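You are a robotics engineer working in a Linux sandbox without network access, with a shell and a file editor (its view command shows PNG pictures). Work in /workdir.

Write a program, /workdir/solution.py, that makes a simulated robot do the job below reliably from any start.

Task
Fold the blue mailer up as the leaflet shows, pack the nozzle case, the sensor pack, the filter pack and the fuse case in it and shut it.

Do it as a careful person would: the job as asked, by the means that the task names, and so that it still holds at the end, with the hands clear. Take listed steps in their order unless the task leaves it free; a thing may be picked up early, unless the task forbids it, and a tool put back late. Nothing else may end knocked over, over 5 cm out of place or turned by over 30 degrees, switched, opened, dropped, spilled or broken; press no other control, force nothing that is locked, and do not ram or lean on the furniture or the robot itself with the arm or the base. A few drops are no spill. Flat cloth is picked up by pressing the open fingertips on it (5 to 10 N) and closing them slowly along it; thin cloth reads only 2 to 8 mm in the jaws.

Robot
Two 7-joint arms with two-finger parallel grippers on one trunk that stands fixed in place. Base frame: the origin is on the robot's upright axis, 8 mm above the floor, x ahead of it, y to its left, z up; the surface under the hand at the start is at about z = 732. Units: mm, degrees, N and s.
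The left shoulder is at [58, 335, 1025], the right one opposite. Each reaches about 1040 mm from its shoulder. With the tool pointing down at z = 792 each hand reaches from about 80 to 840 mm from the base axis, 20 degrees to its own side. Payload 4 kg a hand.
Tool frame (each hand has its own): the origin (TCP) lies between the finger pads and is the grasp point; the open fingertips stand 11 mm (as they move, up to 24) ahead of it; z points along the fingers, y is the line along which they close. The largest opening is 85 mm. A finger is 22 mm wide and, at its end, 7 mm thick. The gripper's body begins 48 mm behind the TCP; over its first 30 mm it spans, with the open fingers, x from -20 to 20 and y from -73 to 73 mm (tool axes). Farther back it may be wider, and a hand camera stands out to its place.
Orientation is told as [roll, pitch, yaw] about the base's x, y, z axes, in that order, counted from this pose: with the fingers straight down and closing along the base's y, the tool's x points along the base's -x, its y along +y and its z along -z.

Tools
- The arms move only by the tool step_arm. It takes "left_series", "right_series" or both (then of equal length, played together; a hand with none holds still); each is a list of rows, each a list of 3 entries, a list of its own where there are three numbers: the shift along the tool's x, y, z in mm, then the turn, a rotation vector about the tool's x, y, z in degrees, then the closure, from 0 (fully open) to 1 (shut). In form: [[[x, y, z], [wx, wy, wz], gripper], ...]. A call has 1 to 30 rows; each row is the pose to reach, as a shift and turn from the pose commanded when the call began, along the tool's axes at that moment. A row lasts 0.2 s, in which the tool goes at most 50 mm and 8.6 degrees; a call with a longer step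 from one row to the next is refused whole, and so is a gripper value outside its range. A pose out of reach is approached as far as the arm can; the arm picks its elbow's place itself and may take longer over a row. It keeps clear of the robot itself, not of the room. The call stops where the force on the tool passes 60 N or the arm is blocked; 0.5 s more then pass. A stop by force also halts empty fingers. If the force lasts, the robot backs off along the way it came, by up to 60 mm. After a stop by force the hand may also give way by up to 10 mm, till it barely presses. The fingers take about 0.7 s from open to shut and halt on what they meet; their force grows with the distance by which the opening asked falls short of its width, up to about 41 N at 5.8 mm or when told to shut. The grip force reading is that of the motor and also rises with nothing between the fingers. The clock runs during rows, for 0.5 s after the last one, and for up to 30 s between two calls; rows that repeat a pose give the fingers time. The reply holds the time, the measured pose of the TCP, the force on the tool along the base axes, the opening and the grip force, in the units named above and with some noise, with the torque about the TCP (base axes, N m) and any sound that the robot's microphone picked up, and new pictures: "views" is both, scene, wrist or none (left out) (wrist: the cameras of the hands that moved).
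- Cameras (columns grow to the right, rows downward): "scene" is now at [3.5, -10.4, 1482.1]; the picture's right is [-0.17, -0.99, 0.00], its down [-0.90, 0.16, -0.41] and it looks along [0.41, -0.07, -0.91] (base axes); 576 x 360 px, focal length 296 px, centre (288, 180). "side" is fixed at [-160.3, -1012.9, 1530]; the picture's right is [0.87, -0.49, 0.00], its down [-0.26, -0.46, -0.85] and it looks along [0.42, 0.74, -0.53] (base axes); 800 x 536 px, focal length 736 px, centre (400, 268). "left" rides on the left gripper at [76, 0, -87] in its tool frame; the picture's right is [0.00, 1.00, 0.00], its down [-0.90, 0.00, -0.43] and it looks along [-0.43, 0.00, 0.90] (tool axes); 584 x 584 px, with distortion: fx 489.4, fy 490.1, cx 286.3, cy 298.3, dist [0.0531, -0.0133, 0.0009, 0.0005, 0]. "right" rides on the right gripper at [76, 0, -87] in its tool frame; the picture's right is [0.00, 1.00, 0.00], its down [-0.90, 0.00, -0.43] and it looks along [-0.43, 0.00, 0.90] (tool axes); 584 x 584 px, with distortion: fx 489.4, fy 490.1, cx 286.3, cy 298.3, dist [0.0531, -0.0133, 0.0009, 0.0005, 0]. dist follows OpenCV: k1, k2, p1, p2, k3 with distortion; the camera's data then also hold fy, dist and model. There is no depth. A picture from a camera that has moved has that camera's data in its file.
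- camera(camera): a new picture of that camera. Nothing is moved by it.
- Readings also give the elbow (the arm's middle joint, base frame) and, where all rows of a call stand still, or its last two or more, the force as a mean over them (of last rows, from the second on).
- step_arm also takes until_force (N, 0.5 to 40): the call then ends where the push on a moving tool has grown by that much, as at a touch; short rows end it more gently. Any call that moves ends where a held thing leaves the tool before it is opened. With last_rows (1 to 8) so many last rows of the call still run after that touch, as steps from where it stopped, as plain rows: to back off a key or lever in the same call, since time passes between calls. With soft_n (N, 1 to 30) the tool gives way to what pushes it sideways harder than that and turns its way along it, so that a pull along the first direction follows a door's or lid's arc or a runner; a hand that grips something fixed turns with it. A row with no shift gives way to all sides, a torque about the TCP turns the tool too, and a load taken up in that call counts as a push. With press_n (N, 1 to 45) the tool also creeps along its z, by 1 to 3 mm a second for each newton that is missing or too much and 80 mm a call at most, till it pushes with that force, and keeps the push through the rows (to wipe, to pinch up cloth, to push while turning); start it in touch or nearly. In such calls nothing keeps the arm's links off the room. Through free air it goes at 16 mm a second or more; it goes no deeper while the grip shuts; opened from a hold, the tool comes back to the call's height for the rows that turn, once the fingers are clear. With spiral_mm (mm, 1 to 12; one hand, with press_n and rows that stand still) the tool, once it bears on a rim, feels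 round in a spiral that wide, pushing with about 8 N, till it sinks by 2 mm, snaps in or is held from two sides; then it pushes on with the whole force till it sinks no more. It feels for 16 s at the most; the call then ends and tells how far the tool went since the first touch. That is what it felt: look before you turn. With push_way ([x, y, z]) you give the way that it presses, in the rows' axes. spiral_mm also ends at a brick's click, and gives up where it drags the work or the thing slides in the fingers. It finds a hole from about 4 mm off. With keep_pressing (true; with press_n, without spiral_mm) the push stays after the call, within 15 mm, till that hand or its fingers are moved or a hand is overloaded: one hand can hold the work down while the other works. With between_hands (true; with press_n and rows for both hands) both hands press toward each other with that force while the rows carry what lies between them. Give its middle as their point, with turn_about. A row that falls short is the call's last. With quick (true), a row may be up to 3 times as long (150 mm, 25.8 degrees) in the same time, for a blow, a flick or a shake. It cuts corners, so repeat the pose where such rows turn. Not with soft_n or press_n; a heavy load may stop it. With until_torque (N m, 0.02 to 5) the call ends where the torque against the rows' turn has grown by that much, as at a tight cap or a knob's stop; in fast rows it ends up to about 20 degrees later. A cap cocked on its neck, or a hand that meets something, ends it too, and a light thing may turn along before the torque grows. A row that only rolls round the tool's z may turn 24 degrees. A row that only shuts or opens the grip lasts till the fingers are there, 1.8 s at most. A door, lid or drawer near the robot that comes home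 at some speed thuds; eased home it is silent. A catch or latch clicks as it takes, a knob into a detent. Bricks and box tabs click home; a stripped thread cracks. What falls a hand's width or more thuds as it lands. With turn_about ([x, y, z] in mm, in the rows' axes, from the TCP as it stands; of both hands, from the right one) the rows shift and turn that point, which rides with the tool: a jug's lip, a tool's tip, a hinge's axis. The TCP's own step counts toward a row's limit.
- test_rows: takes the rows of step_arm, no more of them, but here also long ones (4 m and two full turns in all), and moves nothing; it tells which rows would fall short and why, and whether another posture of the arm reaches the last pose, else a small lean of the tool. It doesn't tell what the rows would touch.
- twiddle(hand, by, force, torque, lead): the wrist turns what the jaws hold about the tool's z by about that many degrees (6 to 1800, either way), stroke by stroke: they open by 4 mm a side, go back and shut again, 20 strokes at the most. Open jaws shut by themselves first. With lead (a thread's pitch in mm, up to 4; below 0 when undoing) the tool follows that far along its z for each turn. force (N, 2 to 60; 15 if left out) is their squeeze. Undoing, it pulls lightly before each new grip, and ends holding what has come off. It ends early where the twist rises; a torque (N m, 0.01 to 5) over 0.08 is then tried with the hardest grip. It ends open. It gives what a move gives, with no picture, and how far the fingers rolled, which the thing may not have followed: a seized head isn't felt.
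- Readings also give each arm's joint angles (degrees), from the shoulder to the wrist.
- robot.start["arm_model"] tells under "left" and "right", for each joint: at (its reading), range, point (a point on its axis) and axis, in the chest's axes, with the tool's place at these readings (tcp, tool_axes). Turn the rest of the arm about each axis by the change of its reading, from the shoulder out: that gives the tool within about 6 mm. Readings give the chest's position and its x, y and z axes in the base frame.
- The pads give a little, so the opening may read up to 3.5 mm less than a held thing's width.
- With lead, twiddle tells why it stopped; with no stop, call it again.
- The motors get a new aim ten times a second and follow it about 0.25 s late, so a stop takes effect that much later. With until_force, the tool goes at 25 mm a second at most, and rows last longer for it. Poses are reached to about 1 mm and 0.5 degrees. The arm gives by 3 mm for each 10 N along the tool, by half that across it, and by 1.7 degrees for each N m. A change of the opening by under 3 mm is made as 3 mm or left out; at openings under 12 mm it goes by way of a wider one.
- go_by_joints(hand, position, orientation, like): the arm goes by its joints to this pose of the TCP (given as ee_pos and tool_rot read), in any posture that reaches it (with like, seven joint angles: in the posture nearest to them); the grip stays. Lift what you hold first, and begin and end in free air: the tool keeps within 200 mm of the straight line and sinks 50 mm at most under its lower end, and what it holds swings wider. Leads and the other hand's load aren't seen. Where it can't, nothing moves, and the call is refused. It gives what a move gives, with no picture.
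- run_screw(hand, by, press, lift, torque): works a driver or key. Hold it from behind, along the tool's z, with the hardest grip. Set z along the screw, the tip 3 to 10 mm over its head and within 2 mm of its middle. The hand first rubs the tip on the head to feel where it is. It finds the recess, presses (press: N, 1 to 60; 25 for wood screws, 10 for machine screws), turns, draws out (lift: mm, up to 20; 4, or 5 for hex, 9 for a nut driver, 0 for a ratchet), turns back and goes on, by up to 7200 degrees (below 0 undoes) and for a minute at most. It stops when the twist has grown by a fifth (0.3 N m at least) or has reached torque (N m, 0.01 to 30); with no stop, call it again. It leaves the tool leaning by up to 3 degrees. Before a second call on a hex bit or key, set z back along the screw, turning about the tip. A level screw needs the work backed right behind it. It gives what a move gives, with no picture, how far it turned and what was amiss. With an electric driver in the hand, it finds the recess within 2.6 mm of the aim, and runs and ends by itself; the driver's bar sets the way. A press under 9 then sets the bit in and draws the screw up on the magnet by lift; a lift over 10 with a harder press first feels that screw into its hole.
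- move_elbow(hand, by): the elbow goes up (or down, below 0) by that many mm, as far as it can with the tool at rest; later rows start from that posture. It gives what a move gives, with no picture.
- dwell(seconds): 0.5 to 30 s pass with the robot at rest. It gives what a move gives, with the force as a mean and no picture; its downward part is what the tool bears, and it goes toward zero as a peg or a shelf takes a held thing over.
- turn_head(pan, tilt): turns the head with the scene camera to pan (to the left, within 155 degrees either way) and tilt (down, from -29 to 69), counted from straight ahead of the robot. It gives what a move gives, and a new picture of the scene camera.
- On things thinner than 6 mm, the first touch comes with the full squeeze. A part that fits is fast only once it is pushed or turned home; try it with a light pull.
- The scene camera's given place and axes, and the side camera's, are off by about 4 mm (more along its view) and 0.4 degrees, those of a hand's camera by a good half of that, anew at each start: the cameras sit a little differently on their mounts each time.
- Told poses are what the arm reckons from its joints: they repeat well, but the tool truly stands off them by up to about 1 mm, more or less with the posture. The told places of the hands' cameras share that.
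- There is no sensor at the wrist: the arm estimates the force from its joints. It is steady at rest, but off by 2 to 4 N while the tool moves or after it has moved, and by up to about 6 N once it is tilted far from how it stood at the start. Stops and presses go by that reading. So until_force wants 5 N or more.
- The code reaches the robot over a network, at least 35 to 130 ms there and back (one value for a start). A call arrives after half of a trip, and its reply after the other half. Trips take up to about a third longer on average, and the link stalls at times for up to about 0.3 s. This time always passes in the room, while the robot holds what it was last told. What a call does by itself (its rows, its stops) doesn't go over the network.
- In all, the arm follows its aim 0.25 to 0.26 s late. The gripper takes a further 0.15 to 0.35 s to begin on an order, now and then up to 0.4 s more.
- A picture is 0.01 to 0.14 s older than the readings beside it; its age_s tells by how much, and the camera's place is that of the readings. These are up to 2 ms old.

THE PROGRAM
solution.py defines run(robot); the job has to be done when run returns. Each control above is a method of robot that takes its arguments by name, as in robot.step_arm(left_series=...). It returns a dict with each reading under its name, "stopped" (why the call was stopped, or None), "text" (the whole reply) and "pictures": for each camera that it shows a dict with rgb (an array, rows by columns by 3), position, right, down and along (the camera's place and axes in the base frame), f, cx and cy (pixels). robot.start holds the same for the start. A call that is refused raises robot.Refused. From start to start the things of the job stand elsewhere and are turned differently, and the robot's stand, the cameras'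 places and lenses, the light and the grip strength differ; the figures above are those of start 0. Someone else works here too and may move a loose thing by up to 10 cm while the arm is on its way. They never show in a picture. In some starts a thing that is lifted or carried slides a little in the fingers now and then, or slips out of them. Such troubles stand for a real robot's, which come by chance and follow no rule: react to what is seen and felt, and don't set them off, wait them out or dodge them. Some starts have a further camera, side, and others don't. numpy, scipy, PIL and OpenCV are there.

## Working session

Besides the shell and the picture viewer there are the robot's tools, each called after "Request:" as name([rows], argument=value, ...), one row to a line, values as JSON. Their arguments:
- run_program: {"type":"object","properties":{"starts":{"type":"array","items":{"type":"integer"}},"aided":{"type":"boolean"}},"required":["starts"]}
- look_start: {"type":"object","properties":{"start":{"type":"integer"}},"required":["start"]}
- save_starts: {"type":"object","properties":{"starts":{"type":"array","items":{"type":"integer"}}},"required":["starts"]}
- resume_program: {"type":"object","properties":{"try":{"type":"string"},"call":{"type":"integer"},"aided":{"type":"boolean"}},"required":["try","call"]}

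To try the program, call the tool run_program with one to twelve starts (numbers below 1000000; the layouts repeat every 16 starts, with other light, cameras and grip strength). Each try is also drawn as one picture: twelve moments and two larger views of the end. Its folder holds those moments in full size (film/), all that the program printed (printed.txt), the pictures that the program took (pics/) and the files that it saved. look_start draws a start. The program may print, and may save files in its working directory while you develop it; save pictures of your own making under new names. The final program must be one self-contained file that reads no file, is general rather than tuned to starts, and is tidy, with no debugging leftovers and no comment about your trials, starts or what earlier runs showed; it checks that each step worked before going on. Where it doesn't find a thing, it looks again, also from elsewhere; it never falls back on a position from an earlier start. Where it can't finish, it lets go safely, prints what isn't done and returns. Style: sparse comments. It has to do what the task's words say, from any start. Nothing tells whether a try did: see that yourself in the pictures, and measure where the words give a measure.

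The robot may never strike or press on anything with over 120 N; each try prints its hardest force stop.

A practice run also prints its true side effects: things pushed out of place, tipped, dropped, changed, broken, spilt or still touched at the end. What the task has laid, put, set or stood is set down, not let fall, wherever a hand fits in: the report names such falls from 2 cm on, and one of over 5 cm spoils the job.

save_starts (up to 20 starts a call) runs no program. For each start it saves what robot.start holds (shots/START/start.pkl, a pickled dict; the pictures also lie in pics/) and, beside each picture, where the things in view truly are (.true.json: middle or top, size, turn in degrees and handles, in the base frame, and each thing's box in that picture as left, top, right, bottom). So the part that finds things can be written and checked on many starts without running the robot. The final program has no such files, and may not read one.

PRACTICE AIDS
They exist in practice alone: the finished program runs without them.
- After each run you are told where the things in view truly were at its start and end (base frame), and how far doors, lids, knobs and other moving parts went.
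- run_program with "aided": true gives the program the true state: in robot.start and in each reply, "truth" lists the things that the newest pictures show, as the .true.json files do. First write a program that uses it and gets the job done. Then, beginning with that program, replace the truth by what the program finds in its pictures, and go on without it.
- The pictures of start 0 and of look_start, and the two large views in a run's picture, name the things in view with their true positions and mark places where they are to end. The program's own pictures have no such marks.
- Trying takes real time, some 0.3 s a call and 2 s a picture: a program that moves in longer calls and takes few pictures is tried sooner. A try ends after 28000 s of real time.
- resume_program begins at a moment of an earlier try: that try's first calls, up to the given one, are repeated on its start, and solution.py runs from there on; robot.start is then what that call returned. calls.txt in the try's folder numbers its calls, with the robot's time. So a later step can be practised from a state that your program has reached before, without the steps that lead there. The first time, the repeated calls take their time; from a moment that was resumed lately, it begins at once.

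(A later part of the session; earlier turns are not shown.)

```bash
cd /workdir && cat lib.py dbg.py fold.py
```

```text
import numpy as np, cv2
from scipy.spatial.transform import Rotation as Rot

HANDS = ('left', 'right')
DOWN = np.diag([-1., 1., -1.])
X, Y, Z = np.eye(3)
LOWEST_BEARING = {'left': -215, 'right': -145}


def vec(*a):
    return np.array(a, float)


def unit(v):
    return np.asarray(v, float) / np.linalg.norm(v)


def turn(axis, deg):
    return Rot.from_rotvec(unit(axis) * deg, degrees=True).as_matrix()


def rotvec(R):
    return Rot.from_matrix(R).as_rotvec(degrees=True)


def tip_ahead(width):
    return 11 + np.sqrt(57.5 ** 2 - (width / 2 - 5.7) ** 2) - 44.2


class Pose:
    """A hand: the point between its fingertips, its axes and its opening."""

    def __init__(self, tip, R, w):
        self.tip, self.R, self.w = np.array(tip, float), R, float(w)

    @property
    def tcp(self):
        return self.tip - tip_ahead(self.w) * self.R[:, 2]

    def moved(self, d):
        return Pose(self.tip + d, self.R, self.w)

    def opened(self, w):
        return Pose(self.tip, self.R, w)

    def turned(self, point, axis, deg):
        T = turn(axis, deg)
        return Pose(point + T @ (self.tip - point), T @ self.R, self.w)

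    def angles(self, hand):
        """The lean as a level rotation vector, and the camera's bearing within the wrist's range."""
        z = self.R[:, 2]
        lean = np.cross(-Z, z)
        lean *= np.degrees(np.arccos(np.clip(-z[2], -1, 1))) / max(np.linalg.norm(lean), 1e-9)
        x = Rot.from_rotvec(-lean, degrees=True).apply(self.R[:, 0])
        low = LOWEST_BEARING[hand]
        return np.array([lean[0], lean[1], (np.degrees(np.arctan2(x[1], x[0])) - low) % 360 + low])

    def towards(self, other, t, hand):
        a = self.angles(hand) * (1 - t) + other.angles(hand) * t
        R = Rot.from_rotvec([a[0], a[1], 0], degrees=True).as_matrix() @ turn(Z, a[2] - 180) @ DOWN
        return Pose(self.tip + (other.tip - self.tip) * t, R, self.w + (other.w - self.w) * t)


class Arms:
    def __init__(self, robot):
        self.robot, self.last = robot, robot.start
        self.aim = {h: self.measured(h) for h in HANDS}
        self.aim = {h: Pose(p.tip, p.R, min(p.w, 85)) for h, p in self.aim.items()}

    def measured(self, hand, w=None):
        R = Rot.from_euler('xyz', self.last[hand + '_tool_rot'], degrees=True).as_matrix() @ DOWN
        w = float(np.clip(self.last[hand + '_grip_width'], 0, 85)) if w is None else w
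        return Pose(np.array(self.last[hand + '_ee_pos']) + tip_ahead(w) * R[:, 2], R, w)

    def force(self, hand):
        return np.array(self.last[hand + '_wrist_force'])

    def sync(self, *hands):
        for h in hands:
            self.aim[h] = self.measured(h, self.aim[h].w)

    def rows(self, hand, poses):
        a = self.aim[hand]
        return [[(a.R.T @ (p.tcp - a.tcp)).tolist(), rotvec(a.R.T @ p.R).tolist(),
                 float(np.clip(1 - p.w / 85, 0, 1))] for p in poses]

    def play(self, paths, **options):
        n = len(next(iter(paths.values())))
        for i in range(0, n, 30):
            series = {h + '_series': self.rows(h, p[i:i + 30]) for h, p in paths.items()}
            self.last = self.robot.step_arm(**series, **options)
            for h, p in paths.items():
                self.aim[h] = p[min(n, i + 30) - 1]
            if self.last['stopped'] or 'short by' in self.last['text']:
                self.sync(*paths)
                break
        return self.last

    def go(self, speed=200, **kw):
        """Moves one or both hands through lists of poses, in step with each other."""
        ways = {h: kw.pop(h) for h in HANDS if h in kw}
        ways = {h: [self.aim[h]] + (w if isinstance(w, list) else [w]) for h, w in ways.items()}
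        paths = {h: [] for h in ways}
        for k in range(1, max(map(len, ways.values()))):
            legs = {h: (w[min(k - 1, len(w) - 1)], w[min(k, len(w) - 1)]) for h, w in ways.items()}
            n = max(max(np.linalg.norm(b.tcp - a.tcp) / min(42, speed * 0.2),
                        np.linalg.norm(b.angles(h) - a.angles(h)) / 7, 1) for h, (a, b) in legs.items())
            n = int(np.ceil(n - 1e-6))
            for h, (a, b) in legs.items():
                paths[h] += [a.towards(b, (i + 1) / n, h) for i in range(n)]
        return self.play(paths, **kw)


class Frame:
    def __init__(self, origin, yaw):
        self.o, self.yaw, self.R = np.array(origin, float), yaw, turn(Z, yaw)

    def at(self, *p):
        return self.o + self.R @ vec(*p)

    def local(self, p):
        return self.R.T @ (p - self.o)

    def put(self, p):
        return Pose(self.o + self.R @ p.tip, self.R @ p.R, p.w)


def grip_axes(camera_side, lean_x=0, lean_y=0):
    """Fingers down, the camera at the given bearing, then the wrist leant towards +x and +y."""
    return turn(X, -lean_y) @ turn(Y, lean_x) @ turn(Z, camera_side - 180) @ DOWN

# ---- dev helpers
def T(o):
    return {t['name'].replace('blue mailer ', ''): t for t in o.get('truth') or []}
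SHORT={'left':'L','right':'R','front':'f','back':'b','wall':'W','ear':'E','outer':'o','inner':'i','top':'T','lid':'lid','wing':'wg','tuck':'tk','flap':''}
ONLY=None
def angs(o):
    t=T(o)
    s=' '.join('%s=%.0f'%(''.join(SHORT[w] for w in n.split()),v['now']) for n,v in sorted(t.items()) if 'now' in v and abs(v['now'])>0.6)
    m=t.get('blue mailer')
    return s+(' M%s y%.0f t%.0f'%(m['centre'],m['yaw'],m['tilt']) if m else '')
def true_frame(o):
    t=T(o); m=t['blue mailer']
    return Frame([m['centre'][0],m['centre'][1],m['foot_top_z'][0]],m['yaw'])
def rep(A,F,tag,hands=('left','right'),a=True):
    s=tag+' t=%.0f'%A.last['clock']
    for h in hands:
        m=A.measured(h)
        s+=' |%s %s w%.1f F%s'%(h[0],np.round(F.local(m.tip),1).tolist(),m.w,np.round(F.R.T@A.force(h),1).tolist())
    print(s, 'STOP:'+str(A.last['stopped'])[8:50] if A.last['stopped'] else '', angs(A.last) if a else '')
    for l in A.last['text'].split('\n'):
        if not (l.startswith(('left_','right_','clock','chest','head pan')) or 'joints allow' in l or l.startswith('stopped')): print('    >>',l[:200])
def snap(A,cam='scene'):
    o=A.robot.camera(camera=cam); return o

def look_pose(cam_pos,target,right,w=85):
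    a=unit(np.array(target,float)-cam_pos)
    r=np.array(right,float);r=unit(r-a*(a@r))
    C=np.array([r,np.cross(a,r),a]).T
    Ct=np.array([[0,1,0],[-0.9026,0,-0.4305],[-0.4305,0,0.9026]]).T
    R=Rot.from_matrix(C@Ct.T).as_matrix()
    return Pose(np.array(cam_pos)-R@vec(76,0,-87)+tip_ahead(w)*R[:,2],R,w)

PIV={'left outer wall':(-98,0),'right outer wall':(98,0),'front wall':(0,-56.5),'back wall':(0,56.5)}
def fine_frame(o,z):
    t=T(o); m=t['blue mailer']
    ys=[]
    for n,v in t.items():
        if n in ('left outer wall','right outer wall','left inner wall','right inner wall','left wall top','right wall top'):
            s=-1 if n.startswith('left') else 1
            ys.append(np.degrees(np.arctan2(v['axis'][1]*-s,v['axis'][0]*-s))-90)
    ys=[m['yaw']]+[(y-m['yaw']+180)%360-180+m['yaw'] for y in ys[:1]]
    return Frame([m['centre'][0],m['centre'][1],z],np.mean(ys))
def now(A,n): return T(A.last).get(n,{}).get('now',np.nan)

def cosd(a): return np.cos(np.radians(a))
def sind(a): return np.sin(np.radians(a))


class Crease:
    """A hinge through point; its panel runs along out when flat and folds towards up."""

    def __init__(self, point, out, up=Z):
        self.p, self.u, self.v = np.array(point, float), np.array(out, float), np.array(up, float)

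    def along(self, a):
        return cosd(a) * self.u + sind(a) * self.v

    def behind(self, a):
        return self.along(a - 90)

    def finger(self, corner, slope):
        """Shut fingers that rise at slope from their leading corner, with the camera behind them."""
        x, z = self.behind(slope), -self.along(slope)
        return Pose(corner + 11 * x, np.array([x, np.cross(z, x), z]).T, 0)

    def face(self, a, r):
        return self.p + r * self.along(a) + 1.3 * self.behind(a)
```

```bash
cd /workdir && cat e7.py e8.py r.py mk.sh
```

```text
class Job:
    def __init__(s,robot):
        s.robot=robot; s.A=Arms(robot); s.z=T(robot.start)['blue mailer']['foot_top_z'][0]; s.see()
    def see(s):
        s.F=fine_frame(s.A.last,s.z)
    def go(s,**kw):
        for h in HANDS:
            if h in kw: kw[h]=[s.F.put(p) for p in kw[h]] if isinstance(kw[h],list) else s.F.put(kw[h])
        return s.A.go(**kw)
    def at(s,h):
        p=s.A.aim[h]; return Pose(s.F.local(p.tip),s.F.R.T@p.R,p.w)
    def rep(s,tag,*hands): rep(s.A,s.F,tag,hands)
    def wait(s,t): s.A.last=s.robot.dwell(seconds=t)
    def hold(s,hand,p,n=40):
        s.go(**{hand:p.moved(Z*8)})
        s.go(**{hand:[p.moved(Z*8)]*8},press_n=n,keep_pressing=True,push_way=(s.A.aim[hand].R.T@-Z).tolist())
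        s.A.sync(hand)
    def touch(s,hand,p):
        s.go(**{hand:p.moved(Z*6)})
        s.go(speed=10,**{hand:p.moved(Z*-6)},until_force=5)
        return s.F.local(s.A.measured(hand,p.w).tip)[2]
    def pry(s,hand,C,L,pre,top):
        out=C.finger(C.p+(L+7)*C.u-Z*C.p[2],90)
        s.go(**{hand:out.moved(Z*60)})
        z0=s.touch(hand,out)
        E=lambda pre,z:C.finger(C.p+(np.sqrt(L*L-z*z)-pre)*C.u+Z*(z0+z*(1-pre/L)-C.p[2]),90)
        zs=[z for z in (0,0,0,1,2,3.5,6,9,14,20,27,35,45,60,80,105) if z<=top]
        s.go(speed=100,**{hand:[E(0,0),E(pre/2,0)]+[E(pre,z) for z in zs+[top]*6]}); s.rep('pried',hand)
        s.go(speed=150,**{hand:[E(0,top*.7),out.moved(Z*top*.5+C.u*3),out.moved(Z*3+C.u*3)]}); s.rep('rest',hand)
        return z0
    def front(s,hand,other,top=165):
        C=Crease([35,-56.5,1.3],-Y); hp=Pose([35,25,0],grip_axes(90,0,25),85)
        s.go(**{other:hp.moved(Z*80),hand:C.finger(vec(35,-119,80),90)})
        s.hold(other,hp)
        z0=s.pry(hand,C,57,10,35); C.p[2]+=z0
        def P(a):
            slope=np.interp(a,[15,45,70,120],[90,65,62,72])
            if a>=62: return C.finger(C.face(a,45),slope)
            return C.finger(C.face(a,57-np.interp(a,[15,45],[3,0]))-13.5*C.along(slope),slope)
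        s.go(speed=80,**{hand:[P(15).moved(-Y*9)]+[P(a) for a in [15,15,17]+list(range(20,61,5))]}); s.rep('60',hand)
        s.go(speed=80,**{hand:[P(a) for a in range(65,top+1,5)]}); s.wait(6); s.rep('over',hand)
        s.go(speed=150,**{hand:[P(a) for a in range(top-10,64,-15)]+[P(65).moved(vec(0,-30,70))]}); s.rep('off',hand)
    def back(s,hand,other):
        C=Crease([0,56.5,1.3],Y); hp=Pose([0,-22,0],grip_axes(-90,0,-8),85)
        s.go(**{hand:s.at(hand).moved(Z*90)})
        s.go(**{other:hp.moved(Z*90),hand:C.finger(vec(0,280,90),90)})
        s.hold(other,hp); s.see()
        z0=s.pry(hand,C,217,6,105); C.p[2]+=z0
        def P(a):
            slope=np.interp(a,[6,20,45],[80,50,45])
            return C.finger(C.face(a,np.interp(a,[6,40,75],[215,213,208]))-np.interp(a,[6,20],[14,20])*C.along(slope),slope)
        s.go(speed=150,**{hand:[P(a) for a in range(6,43,4)]}); s.rep('42',hand)
        s.go(speed=150,**{hand:[P(a) for a in range(46,79,4)]}); s.rep('78',hand)
        for r in (130,80,45):
            s.go(speed=100,**{hand:C.finger(C.face(78,r),45)}); s.rep('r%d'%r,hand)
        Q=lambda a:C.finger(C.face(a,45),45)
        s.go(speed=80,**{hand:[Q(a) for a in range(80,121,5)]}); s.rep('120',hand)
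        s.go(speed=80,**{hand:[Q(a) for a in range(125,161,5)]}); s.wait(6); s.rep('over',hand,other)
        s.go(speed=150,**{hand:[Q(a) for a in range(140,64,-15)]+[Q(65).moved(vec(0,70,50))]}); s.rep('off',hand)

    def carry(s,hand,other,G):
        p=Pose([0,-58,28],grip_axes(180 if hand=='left' else 0),30)
        s.go(**{other:[s.at(other).moved(Z*100)],hand:s.at(hand).moved(Z*110)}); s.see()
        s.go(**{hand:p.moved(Z*70),other:Pose([0,260,260],s.at(other).R,0)})
        s.go(speed=100,**{hand:[p,p.opened(0)]}); s.rep('grip',hand)
        s.F=G; s.go(speed=100,**{hand:p.opened(0).moved(Z*.5)}); s.rep('carried',hand)
        s.go(speed=100,**{hand:[p,p.moved(Z*90)]}); s.see(); s.rep('off',hand)
    def hold_base(s,side):
        other='left' if side>0 else 'right'
        hp=Pose([-25*side,-5,0],grip_axes(90+90*side,-25*side,0),0)
        s.go(**{other:hp.moved(Z*90)}); s.hold(other,hp); s.see()
    def ear(s,side,end,top=135):
        hand='right' if side>0 else 'left'; wall='back wall' if end>0 else 'front wall'; name=('right ' if side>0 else 'left ')+wall.split()[0]+' ear'
        tilt=now(s.A,wall); tilt=85 if np.isnan(tilt) else tilt
        C=Crease([95*side,end*(56.5+16*cosd(tilt)),14],X*side,-Y*end)
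        def P(a):
            R=grip_axes(90-90*side,side*np.interp(a,[60,120],[45 if end>0 else 0,0]),-np.interp(a,[20,80,140,165],[0,15,15,22] if end>0 else [0,0,0,-8]))
            return Pose(C.p+40*C.along(a)+13.8*C.behind(a),R,0)
        first=P(-25); far=first.moved(X*side*45)
        s.go(**{hand:[far.moved(Z*100),far,first]})
        s.go(speed=150,**{hand:[P(a) for a in range(-15,top+1,15)]}); s.wait(3); s.rep(name,hand)
        s.go(speed=150,**{hand:[P(a) for a in range(top-15,69,-15)]+[P(60).moved(X*side*20),P(60).moved(X*side*50+Z*100)]}); s.rep('off')
def jaws(side,pad,lean,w,fwd=0):
    """pad: (u,z) of the inner finger's pad corner"""
    e=vec(side*cosd(lean),0,-sind(lean))
    R=turn(Y,side*lean)@grip_axes(90,0,-fwd)
    return Pose(vec(side*pad[0],0,pad[1]+11*sind(fwd))+e*w/2,R,w)
def allang(s,*names):
    t=T(s.A.last); return [t.get(n,{}).get('now') for n in names]
class Job2(Job):
    def rp(s,tag,hand):
        rep(s.A,s.F,'%s %s'%(tag,allang(s,hand+' outer wall',hand+' wall top',hand+' inner wall')),[hand],False)
    def lift_side(s,side):
        hand='right' if side>0 else 'left'
        C=Crease([98*side,0,1.3],X*side)
        out=C.finger(vec(225*side,0,0),90)
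        s.go(**{hand:out.moved(Z*60)})
        z0=s.touch(hand,out); C.p[2]+=z0
        E=lambda pre,z:C.finger(vec((217.5-pre)*side,0,z0+z),90)
        s.go(speed=60,**{hand:[E(*q) for q in [(0,0),(4,0),(7,0),(7,0),(7,0),(7,1),(7,2),(7,3.5),(7,6),(7,9),(7,14),(8,20),(10,30),(14,40),(21,50)]+[(21,50)]*6]}); s.rp('pried',hand)
        s.go(speed=150,**{hand:[E(5,40),E(-10,25),E(-10,3)]}); s.rp('rest',hand)
        def P(a):
            return C.finger(C.face(a,np.interp(a,[1,5,12,22,35],[116,108,97,92,90])),np.interp(a,[1,5,12,22,35],[85,70,52,50,45]))
        s.go(speed=100,**{hand:[P(a) for a in (1,5,12)]}); s.rp('12',hand)
        s.go(speed=100,**{hand:[P(a) for a in (17,22)]}); s.rp('22',hand)
        s.go(speed=100,**{hand:[P(a) for a in (28,35,42,48)]}); s.rp('48',hand)
        s.go(speed=100,**{hand:[P(a) for a in range(56,89,8)]}); s.rp('88',hand)
        H=Crease([96*side,0,59],X*side)
        Q=lambda a:H.finger(H.face(a,np.interp(a,[95,165],[32,30])),np.interp(a,[100,165],[45,90]))
        s.go(speed=100,**{hand:[Q(a) for a in range(95,136,10)]}); s.rp('135',hand)
        s.go(speed=100,**{hand:[Q(a) for a in range(145,166,10)]}); s.rp('165',hand)
        s.go(speed=30,**{hand:[Q(165).moved(-Z*9)]}); s.rp('190',hand); s.wait(3); s.rp('190',hand)
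    def roll(s,side):
        hand='right' if side>0 else 'left'
        def I(a,r=42,out=100,lean=0):
            c=np.array([np.interp(a,[165,270],[96,91.4]),np.interp(a,[165,270],[60,59])])+r*np.array([cosd(a),sind(a)])+1.3*np.array([sind(a),-cosd(a)])
            return jaws(side,c,lean,(out-c[0])/cosd(lean),10)
        s.go(speed=100,**{hand:jaws(side,(68,62),0,0,10)}); s.rp('turned',hand)
        s.go(speed=40,**{hand:[I(172,32,112)]*2}); s.rp('open',hand)
        s.go(speed=60,**{hand:[I(180,41,110,8),I(195,42,104,8),I(210,42,100,6)]}); s.rp('210',hand)
        s.go(speed=25,**{hand:[I(225,42,100,4),I(240,42,100,2)]}); s.rp('240',hand)
        s.go(speed=25,**{hand:[I(255,42,99.5)]}); s.rp('255',hand)
        s.go(speed=25,**{hand:[I(270,42,99.5)]}); s.rp('270',hand)
        s.go(speed=25,**{hand:[I(270,42,99.5).opened(5)]*3}); s.rp('pinch',hand)
        s.go(speed=100,**{hand:[I(270,42,99.5).opened(40)]*3+[I(270,42,99.5).opened(40).moved(Z*90)]}); s.rp('off',hand)
    def hold_ears(s,side):
        hand='right' if side>0 else 'left'
        p=Pose([97*side,0,14],grip_axes(-90),40)
        s.go(**{hand:[p.moved(Z*100),p]})
        q=Pose([95*side,0,14],p.R,0)
        s.go(**{hand:[q.opened(20),q.opened(10),q,q,q]}); s.rep('ears',hand)
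        s.go(speed=25,**{hand:q.moved(-Z*8)}); s.rep('wipe',hand)
        s.go(**{hand:[q.moved(-Z*8)]*6},press_n=35,keep_pressing=True); s.A.sync(hand); s.rep('press',hand)
def run(robot):
    s=Job2(robot); hand='left'; side=-1
    W=lambda:print('   walls',allang(s,'front wall','back wall'))
    q=s.at('right').opened(30)
    s.go(right=[q.moved(Z*14)]*3+[q.moved(Z*28)]*2); s.A.sync('right'); W()
    q=Pose([95,0,15],q.R,0)
    s.go(right=[q.opened(20),q.opened(10),q,q,q]); W()
    for d in (6,8,10,11,12,13,14):
        s.go(speed=25,right=q.moved(-Z*d)); rep(s.A,s.F,'d%d'%d,['right'],False); W()
        if now(s.A,'front wall')>88.5: break
    s.go(speed=30,**{hand:[s.at(hand).opened(0).moved(vec(0,0,-8))]}); s.rp('190',hand); s.wait(1); s.rp('190',hand)
    def I(a,r=42,out=100,lean=0):
        c=np.array([np.interp(a,[165,270],[96,91.4]),np.interp(a,[165,270],[60,59])])+r*np.array([cosd(a),sind(a)])+1.3*np.array([sind(a),-cosd(a)])
        return jaws(side,c,lean,(out-c[0])/cosd(lean),10)
    s.go(speed=100,**{hand:jaws(side,(72,58),0,0,10)}); s.rp('turned',hand)
    s.go(speed=40,**{hand:[I(180,25,108)]*2}); s.rp('open',hand)
    s.go(speed=60,**{hand:[I(195,30,104,8),I(210,35,101,6)]}); s.rp('210',hand)
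    s.go(speed=40,**{hand:[I(225,40,100,4),I(240,42,100,2)]}); s.rp('240',hand)
    for x,z in ((80,18),(85,18),(90,18),(94,18),(97,18),(97,14),(97,10)):
        s.go(speed=25,**{hand:[jaws(side,(x,z),0,30,10)]*2}); s.rp('x%d z%d'%(x,z),hand)
    W()
    p=I(270,42,99.5).opened(30)
    s.go(speed=50,**{hand:[p]*3+[p.moved(Z*90)]}); s.rp('off',hand); s.rep('')
#!/bin/bash
cat lib.py dbg.py "$@" > solution.py
```

```bash
cd /workdir && cat model.py clash.py vis.py; ls; ls runs | tail -50
```

```text
def mirrored(points):
    return [(-x, y) for x, y in points[::-1]]


def both(points):
    return points + mirrored(points)


CARD = 2.6
# name: parent, a point on the crease, the way the panel runs from it, its outline on the flat blank
PANELS = {
    'base': (None, None, None, both([(98, -56.5), (98, 56.5)])),
    'front': ('base', (0, -56.5), -Y, both([(0, -102.5), (8, -105.5), (11, -113.5), (95, -113.5), (95, -56.5)])),
    'back': ('base', (0, 56.5), Y, both([(95, 56.5), (95, 113.5)])),
    'lid': ('back', (0, 113.5), Y, both([(87, 113.5), (87, 222.8)])),
    'flap': ('lid', (0, 222.8), Y, both([(83, 222.8), (83, 253.5), (77, 267.5), (63, 273.5)])),
}
for _name, _side in (('right', 1), ('left', -1)):
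    for _part, _parent, _x, _outline in (
            ('outer', 'base', 98, [(98, -58.5), (155.6, -58.5), (155.6, 58.5), (98, 58.5)]),
            ('top', _name + ' outer', 155.6, [(155.6, -54.5), (162.2, -54.5), (162.2, 54.5), (155.6, 54.5)]),
            ('inner', _name + ' top', 162.2, [(162.2, -54.5), (217.5, -51), (217.5, 51), (162.2, 54.5)]),
            ('front ear', 'front', 95, [(95, -111), (123, -110.5), (148, -95), (148, -59), (95, -59)]),
            ('back ear', 'back', 95, [(95, 59), (148, 59), (148, 95), (123, 110.5), (95, 111)]),
            ('wing', 'lid', 87, [(87, 116), (94, 117), (103, 121), (113, 129.5), (123, 143), (134.8, 163.5),
                                 (134.8, 200), (87, 216)])):
        PANELS[_name + ' ' + _part] = (_parent, (_x * _side, 0), X * _side, _outline if _side > 0 else mirrored(_outline))


def folded(name, points, angles):
    """Where points of a panel, given on the flat blank, lie with the creases at these angles."""
    points = np.array(points, float)
    while PANELS[name][0]:
        parent, crease, out, _ = PANELS[name]
        pivot = vec(*crease, CARD / 2)
        points = pivot + (points - pivot) @ turn(np.cross(out, Z), angles.get(name, 0)).T
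        name = parent
    return points
# dev: clearance between gripper poses and mailer panels
exec(open('lib.py').read()); exec(open('fold.py').read()); exec(open('model.py').read())
def panel_pts(name,step=3):
    o=np.array(PANELS[name][3],float); lo,hi=o.min(0),o.max(0)
    g=np.array([(x,y) for x in np.arange(lo[0],hi[0]+.1,step) for y in np.arange(lo[1],hi[1]+.1,step)])
    g=g[[cv2.pointPolygonTest(o.astype(np.float32),(float(x),float(y)),False)>=0 for x,y in g]]
    e=np.vstack([np.linspace(a,b,int(np.linalg.norm(b-a)/2)+2) for a,b in zip(o,np.roll(o,-1,0))])
    g=np.vstack([g,e]); return np.c_[g,np.full(len(g),1.3)]
PP={n:panel_pts(n) for n in PANELS}
def boxes(w):
    h=w/2; d=24-tip_ahead(w); k=60+13*w/85
    B={}
    for sg in (1,-1):
        for n,(x,y0,y1,s0,s1) in dict(pad=(11,h,h+6.5,0,37.5),fol=(7,h+3,h+12.5,6.5,44),el=(14,h+3,h+31,44,60),kn=(19,h*.6+8,(h+31+k)/2,60,75-d/2),kn2=(19,10,k,75-d/2,105-d)).items():
            B[n+'+-'[sg<0]]=([-x,min(sg*y0,sg*y1),s0],[x,max(sg*y0,sg*y1),s1])
    B['palm']=([-19,-30,73-d],[19,30,105-d]); B['body']=([-38,-38,100-d],[38,38,330]); B['box']=([-58,-18,103-d],[-37,18,143-d])
    B['cam']=([38,-18,103-d],[90,18,137-d]); B['vis']=([0,-50,150-d],[80,50,180-d])
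    return B
def clear(p,ang,skip=(),extra=None):
    out=[]
    P={n:folded(n,PP[n],ang) for n in PANELS}
    g=np.array([(x,y,0) for x in range(-400,401,8) for y in range(-300,401,8)],float); P['table']=g
    if extra: P.update(extra)
    for n,pts in P.items():
        if n in skip: continue
        q=(pts-p.tip)@p.R; q[:,2]*=-1
        best=(1e9,'')
        for b,(lo,hi) in boxes(p.w).items():
            d=np.maximum(np.array(lo)-q,q-np.array(hi)); dd=np.linalg.norm(np.maximum(d,0),axis=1)+np.minimum(d.max(1),0)
            best=min(best,(dd.min(),b))
        out.append((best[0],n,best[1]))
    return sorted(out)
def show(tag,p,ang,skip=(),lim=15,extra=None):
    print(tag,np.round(p.tip).tolist(),' '.join('%s/%s:%.0f'%(n,b,d) for d,n,b in clear(p,ang,skip,extra) if d<lim))
def hand_pts(p):
    out=[]
    for lo,hi in boxes(p.w).values():
        out.append(np.array([(x,y,-s) for x in np.linspace(lo[0],hi[0],5) for y in np.linspace(lo[1],hi[1],5) for s in np.linspace(lo[2],hi[2],9)]))
    return p.tip+np.vstack(out)@p.R.T
import numpy as np, cv2, json
def load(path):
    c=json.load(open(path.replace('.png','.json'))); c['rgb']=cv2.imread(path)[:,:,::-1].copy(); return c
def project(c,P):
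    P=np.asarray(P,float)-np.array(c['position'])
    z=P@np.array(c['along']); x=P@np.array(c['right'])/z; y=P@np.array(c['down'])/z
    if 'dist' in c:
        k1,k2,p1,p2,k3=c['dist']; r2=x*x+y*y; r2c=np.minimum(r2,1.5); f=1+k1*r2c+k2*r2c**2+k3*r2c**3
        x,y=x*f+2*p1*x*y+p2*(r2+2*x*x), y*f+p1*(r2+2*y*y)+2*p2*x*y
    return np.stack([c['cx']+c['f']*x,c['cy']+c.get('fy',c['f'])*y],-1),z
def ortho(c,o,ex,ey,xr,yr,s):
    xs=np.arange(xr[0],xr[1],1/s); ys=np.arange(yr[1],yr[0],-1/s)
    P=np.array(o)+xs[None,:,None]*np.array(ex)+ys[:,None,None]*np.array(ey)
    uv,z=project(c,P); uv[z<=0]=-10
    return cv2.remap(c['rgb'],uv[...,0].astype('f4'),uv[...,1].astype('f4'),cv2.INTER_CUBIC),uv
clash.py
dbg.py
e1.py
e2.py
e3.py
e4.py
e5.py
e6.py
e7.py
e8.py
fold.py
lib.py
mk.sh
model.py
o16.py
pics
r.py
runs
shots
solution.py
start0
t.py
tr.py
v
vis.py
002_start0
003_start0
004_start11
005_start11
006_start11
007_start11
008_start11
009_start11
010_start11
011_start11
012_start11
013_start11
014_start11
015_start14
016_start14
016_start27
016_start6
017_start10
018_start10
019_start10
020_start10
021_start10
022_start10
023_start10
024_start10
025_start10
026_start10
027_start10
028_start10
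029_start10
030_start10
031_start10
032_start10
033_start10
034_start10
035_start10
036_start10
037_start10
038_start10
039_start10
040_start10
041_start26
041_start42
041_start58
041_start74
042_start10
```

```bash
cd /workdir && ls runs/042_start10 runs/042_start10/film; cat runs/042_start10/printed.txt; cat runs/040_start10/printed.txt; cat runs/035_start10/calls.txt | tail -40
```

```text
runs/042_start10:
calls.txt
film
film.png
printed.txt
solution.py

runs/042_start10/film:
00_199s.png
01_199s.png
02_213s.png
03_213s.png
04_213s.png
05_213s.png
06_225s.png
07_225s.png
08_225s.png
09_225s.png
10_229s.png
11_229s.png
   walls [84.3, None]
   walls [83.5, None]
d6 t=205 |r [93.1, -0.1, 13.6] w3.1 F[1.4, -2.0, 10.4]  
   walls [84.3, None]
d8 t=206 |r [93.2, -0.1, 11.5] w3.1 F[0.8, -1.6, 9.1]  
   walls [86.4, None]
d10 t=207 |r [93.6, -0.2, 9.1] w3.1 F[1.1, -2.0, 8.3]  
   walls [89.0, None]
190 [88.4, 80.4, 11.4] t=208 |l [-76.9, -1.1, 60.2] w0.0 F[0.5, -0.8, 4.1]  
190 [88.2, 80.7, 11.4] t=209 |l [-77.2, -1.1, 60.2] w0.0 F[0.3, -0.9, 4.0]  
turned [79.2, 94.0, 10.2] t=212 |l [-72.5, 0.5, 59.0] w0.0 F[-0.6, -0.9, 2.5]  
open [71.7, 94.3, 10.5] t=214 |l [-90.4, 0.2, 62.2] w37.1 F[0.4, 1.1, 0.1]  
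210 [73.6, 99.5, 3.5] t=215 |l [-88.7, 0.8, 60.0] w41.3 F[-12.0, -8.2, 36.9]  
240 [76.5, 97.0, 5.1] t=216 |l [-88.3, 1.4, 60.5] w29.2 F[-0.5, -2.2, 6.4] STOP:in row 3 (left hand): the force on the too 
    >> stops so far: 1, the hardest at 66 N
x80 z18 [79.6, 93.3, 11.5] t=219 |l [-90.1, 2.2, 58.6] w31.2 F[-1.4, -3.2, 7.7] STOP:in row 8 (left hand): the force on the too 
    >> stops so far: 2, the hardest at 66 N
x85 z18 [89.0, 97.9, 62.2] t=222 |l [-93.2, 5.3, 27.3] w37.4 F[6.9, 1.9, 15.2]  
    >> stops so far: 2, the hardest at 66 N
x90 z18 [89.0, 97.8, 62.3] t=222 |l [-96.5, 4.2, 26.8] w37.4 F[10.7, 0.7, 14.8]  
    >> stops so far: 2, the hardest at 66 N
x94 z18 [89.0, 97.8, 62.4] t=224 |l [-99.3, 3.9, 26.9] w37.4 F[11.9, -0.7, 14.0]  
    >> stops so far: 2, the hardest at 66 N
x97 z18 [89.0, 97.7, 62.5] t=225 |l [-102.0, 3.8, 26.8] w37.4 F[11.5, -0.1, 14.4]  
    >> stops so far: 2, the hardest at 66 N
x97 z14 [89.0, 97.7, 62.6] t=226 |l [-101.5, 4.1, 24.7] w38.6 F[11.7, -0.3, 17.8]  
    >> stops so far: 2, the hardest at 66 N
x97 z10 [89.0, 97.6, 62.7] t=226 |l [-101.0, 4.8, 22.1] w41.0 F[11.7, -0.0, 19.0]  
    >> stops so far: 2, the hardest at 66 N
   walls [None, 88.6]
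off [67.3, 73.1, 41.3] t=229 |l [-96.5, -0.0, 60.1] w30.8 F[0.9, -0.7, 2.5] STOP:in row 9 (left hand): the held thing left  
    >> stops so far: 2, the hardest at 66 N
 t=229 STOP:in row 9 (left hand): the held thing left  fW=89 LiW=41 LoW=67 LWT=73 RbE=86 RfE=87 M[479.0, 20.0, 741.0] y-89 t0
    >> stops so far: 2, the hardest at 66 N
190 [90.3, 68.5, 20.8] t=201 |l [-74.8, -1.8, 61.7] w0.0 F[0.4, -0.8, 4.4]  
190 [89.8, 70.6, 19.6] t=203 |l [-75.1, -1.8, 61.4] w0.0 F[0.2, -0.7, 4.2]  
turned [82.8, 82.1, 15.3] t=206 |l [-72.1, 0.2, 62.0] w0.0 F[0.5, -0.7, 3.5]  
open [79.5, 82.8, 16.5] t=207 |l [-90.0, -0.5, 62.6] w37.8 F[1.6, -1.9, 1.2]  
210 [84.8, 83.0, 38.3] t=208 |l [-84.7, 0.2, 44.3] w38.6 F[-1.9, -1.3, 5.5]  
240 [87.7, 78.0, 72.5] t=210 |l [-86.1, -0.2, 24.5] w29.6 F[1.6, 2.5, 0.4]  
pinch [90.0, 69.5, 110.5] t=213 |l [-95.2, 0.0, 20.9] w9.4 F[1.0, -1.0, 6.5]  
free [90.0, 69.6, 110.5] t=215 |l [-95.2, 0.1, 20.9] w9.4 F[0.9, -1.5, 6.7]  
[91.5, 91.1, None, None]
above [None, None, None] t=219 |r [-92.1, -42.9, 77.1] w0.0 F[-1.4, 1.9, -2.5]  
d3 [90.0, 69.6, 110.4] t=220 |l [-96.4, 1.2, 20.7] w9.4 F[-0.8, -0.4, 6.9]  
    t=220 |r [-91.7, -42.0, 69.2] w0.0 F[-0.3, 2.4, 1.7]  bW=91 fW=92 LiW=110 LoW=90 LWT=70 lid=-27 RbE=79 RfE=79 tk=1 M[480.0, 16.0, 741.0] y-90 t0
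d8 [90.0, 69.6, 110.4] t=221 |l [-96.4, 1.3, 20.7] w9.4 F[-0.7, -0.1, 6.8]  
    t=221 |r [-91.9, -42.0, 69.1] w0.0 F[1.5, 0.3, 9.4]  bW=91 fW=92 LiW=110 LoW=90 LWT=70 lid=-27 RbE=79 RfE=79 tk=1 M[480.0, 17.0, 742.0] y-90 t0
d13 [90.0, 69.9, 110.1] t=222 |l [-96.7, 1.4, 20.7] w9.4 F[-1.2, 0.2, 6.5]  
    t=222 |r [-92.3, -41.9, 69.1] w0.0 F[3.7, -1.1, 17.5]  bW=91 fW=92 LiW=110 LoW=90 LWT=70 lid=-27 RbE=79 RfE=79 tk=1 M[480.0, 17.0, 742.0] y-90 t0
d18 [89.9, 70.3, 109.8] t=223 |l [-96.7, 1.1, 20.6] w9.4 F[-1.6, 0.9, 6.3]  
    t=223 |r [-92.8, -41.7, 69.1] w0.0 F[5.0, -2.7, 24.8]  bW=91 fW=92 LiW=110 LoW=90 LWT=70 lid=-27 RbE=79 RfE=79 tk=1 M[480.0, 17.0, 742.0] y-90 t1
d23 [89.9, 70.8, 109.3] t=224 |l [-97.0, 1.2, 20.6] w9.8 F[-2.0, 1.4, 5.0]  
    t=224 |r [-93.5, -41.7, 69.1] w0.0 F[7.1, -4.0, 33.0]  bW=91 fW=92 LiW=109 LoW=90 LWT=71 lid=-27 RbE=79 RfE=79 tk=1 M[480.0, 17.0, 743.0] y-90 t1
off [89.8, 70.9, 108.0] t=230 |l [-96.1, 0.2, 107.0] w30.4 F[0.3, -1.0, -0.6]  
46 120.6 s step_arm
47 123.0 s step_arm
48 126.8 s step_arm
49 132.4 s dwell
50 135.6 s step_arm
51 143.1 s step_arm
52 146.1 s step_arm
53 148.3 s step_arm
54 149.3 s step_arm
55 151.1 s step_arm
56 153.1 s step_arm
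57 155.7 s step_arm
58 160.2 s step_arm
59 163.7 s dwell
60 167.9 s step_arm
61 170.9 s step_arm
62 174.2 s step_arm
63 177.9 s dwell
64 180.8 s step_arm
65 182.0 s step_arm
66 183.2 s step_arm
67 185.0 s step_arm
68 190.0 s step_arm
69 191.2 s step_arm
70 193.2 s step_arm
71 194.2 s step_arm
72 195.7 s step_arm
73 197.3 s step_arm
74 198.9 s step_arm
75 200.1 s step_arm
76 201.1 s step_arm
77 204.7 s dwell
78 207.9 s step_arm
79 209.3 s step_arm
80 211.2 s step_arm
81 213.1 s step_arm
82 214.1 s step_arm
83 215.6 s step_arm
84 217.2 s step_arm
85 219.4 s step_arm
```

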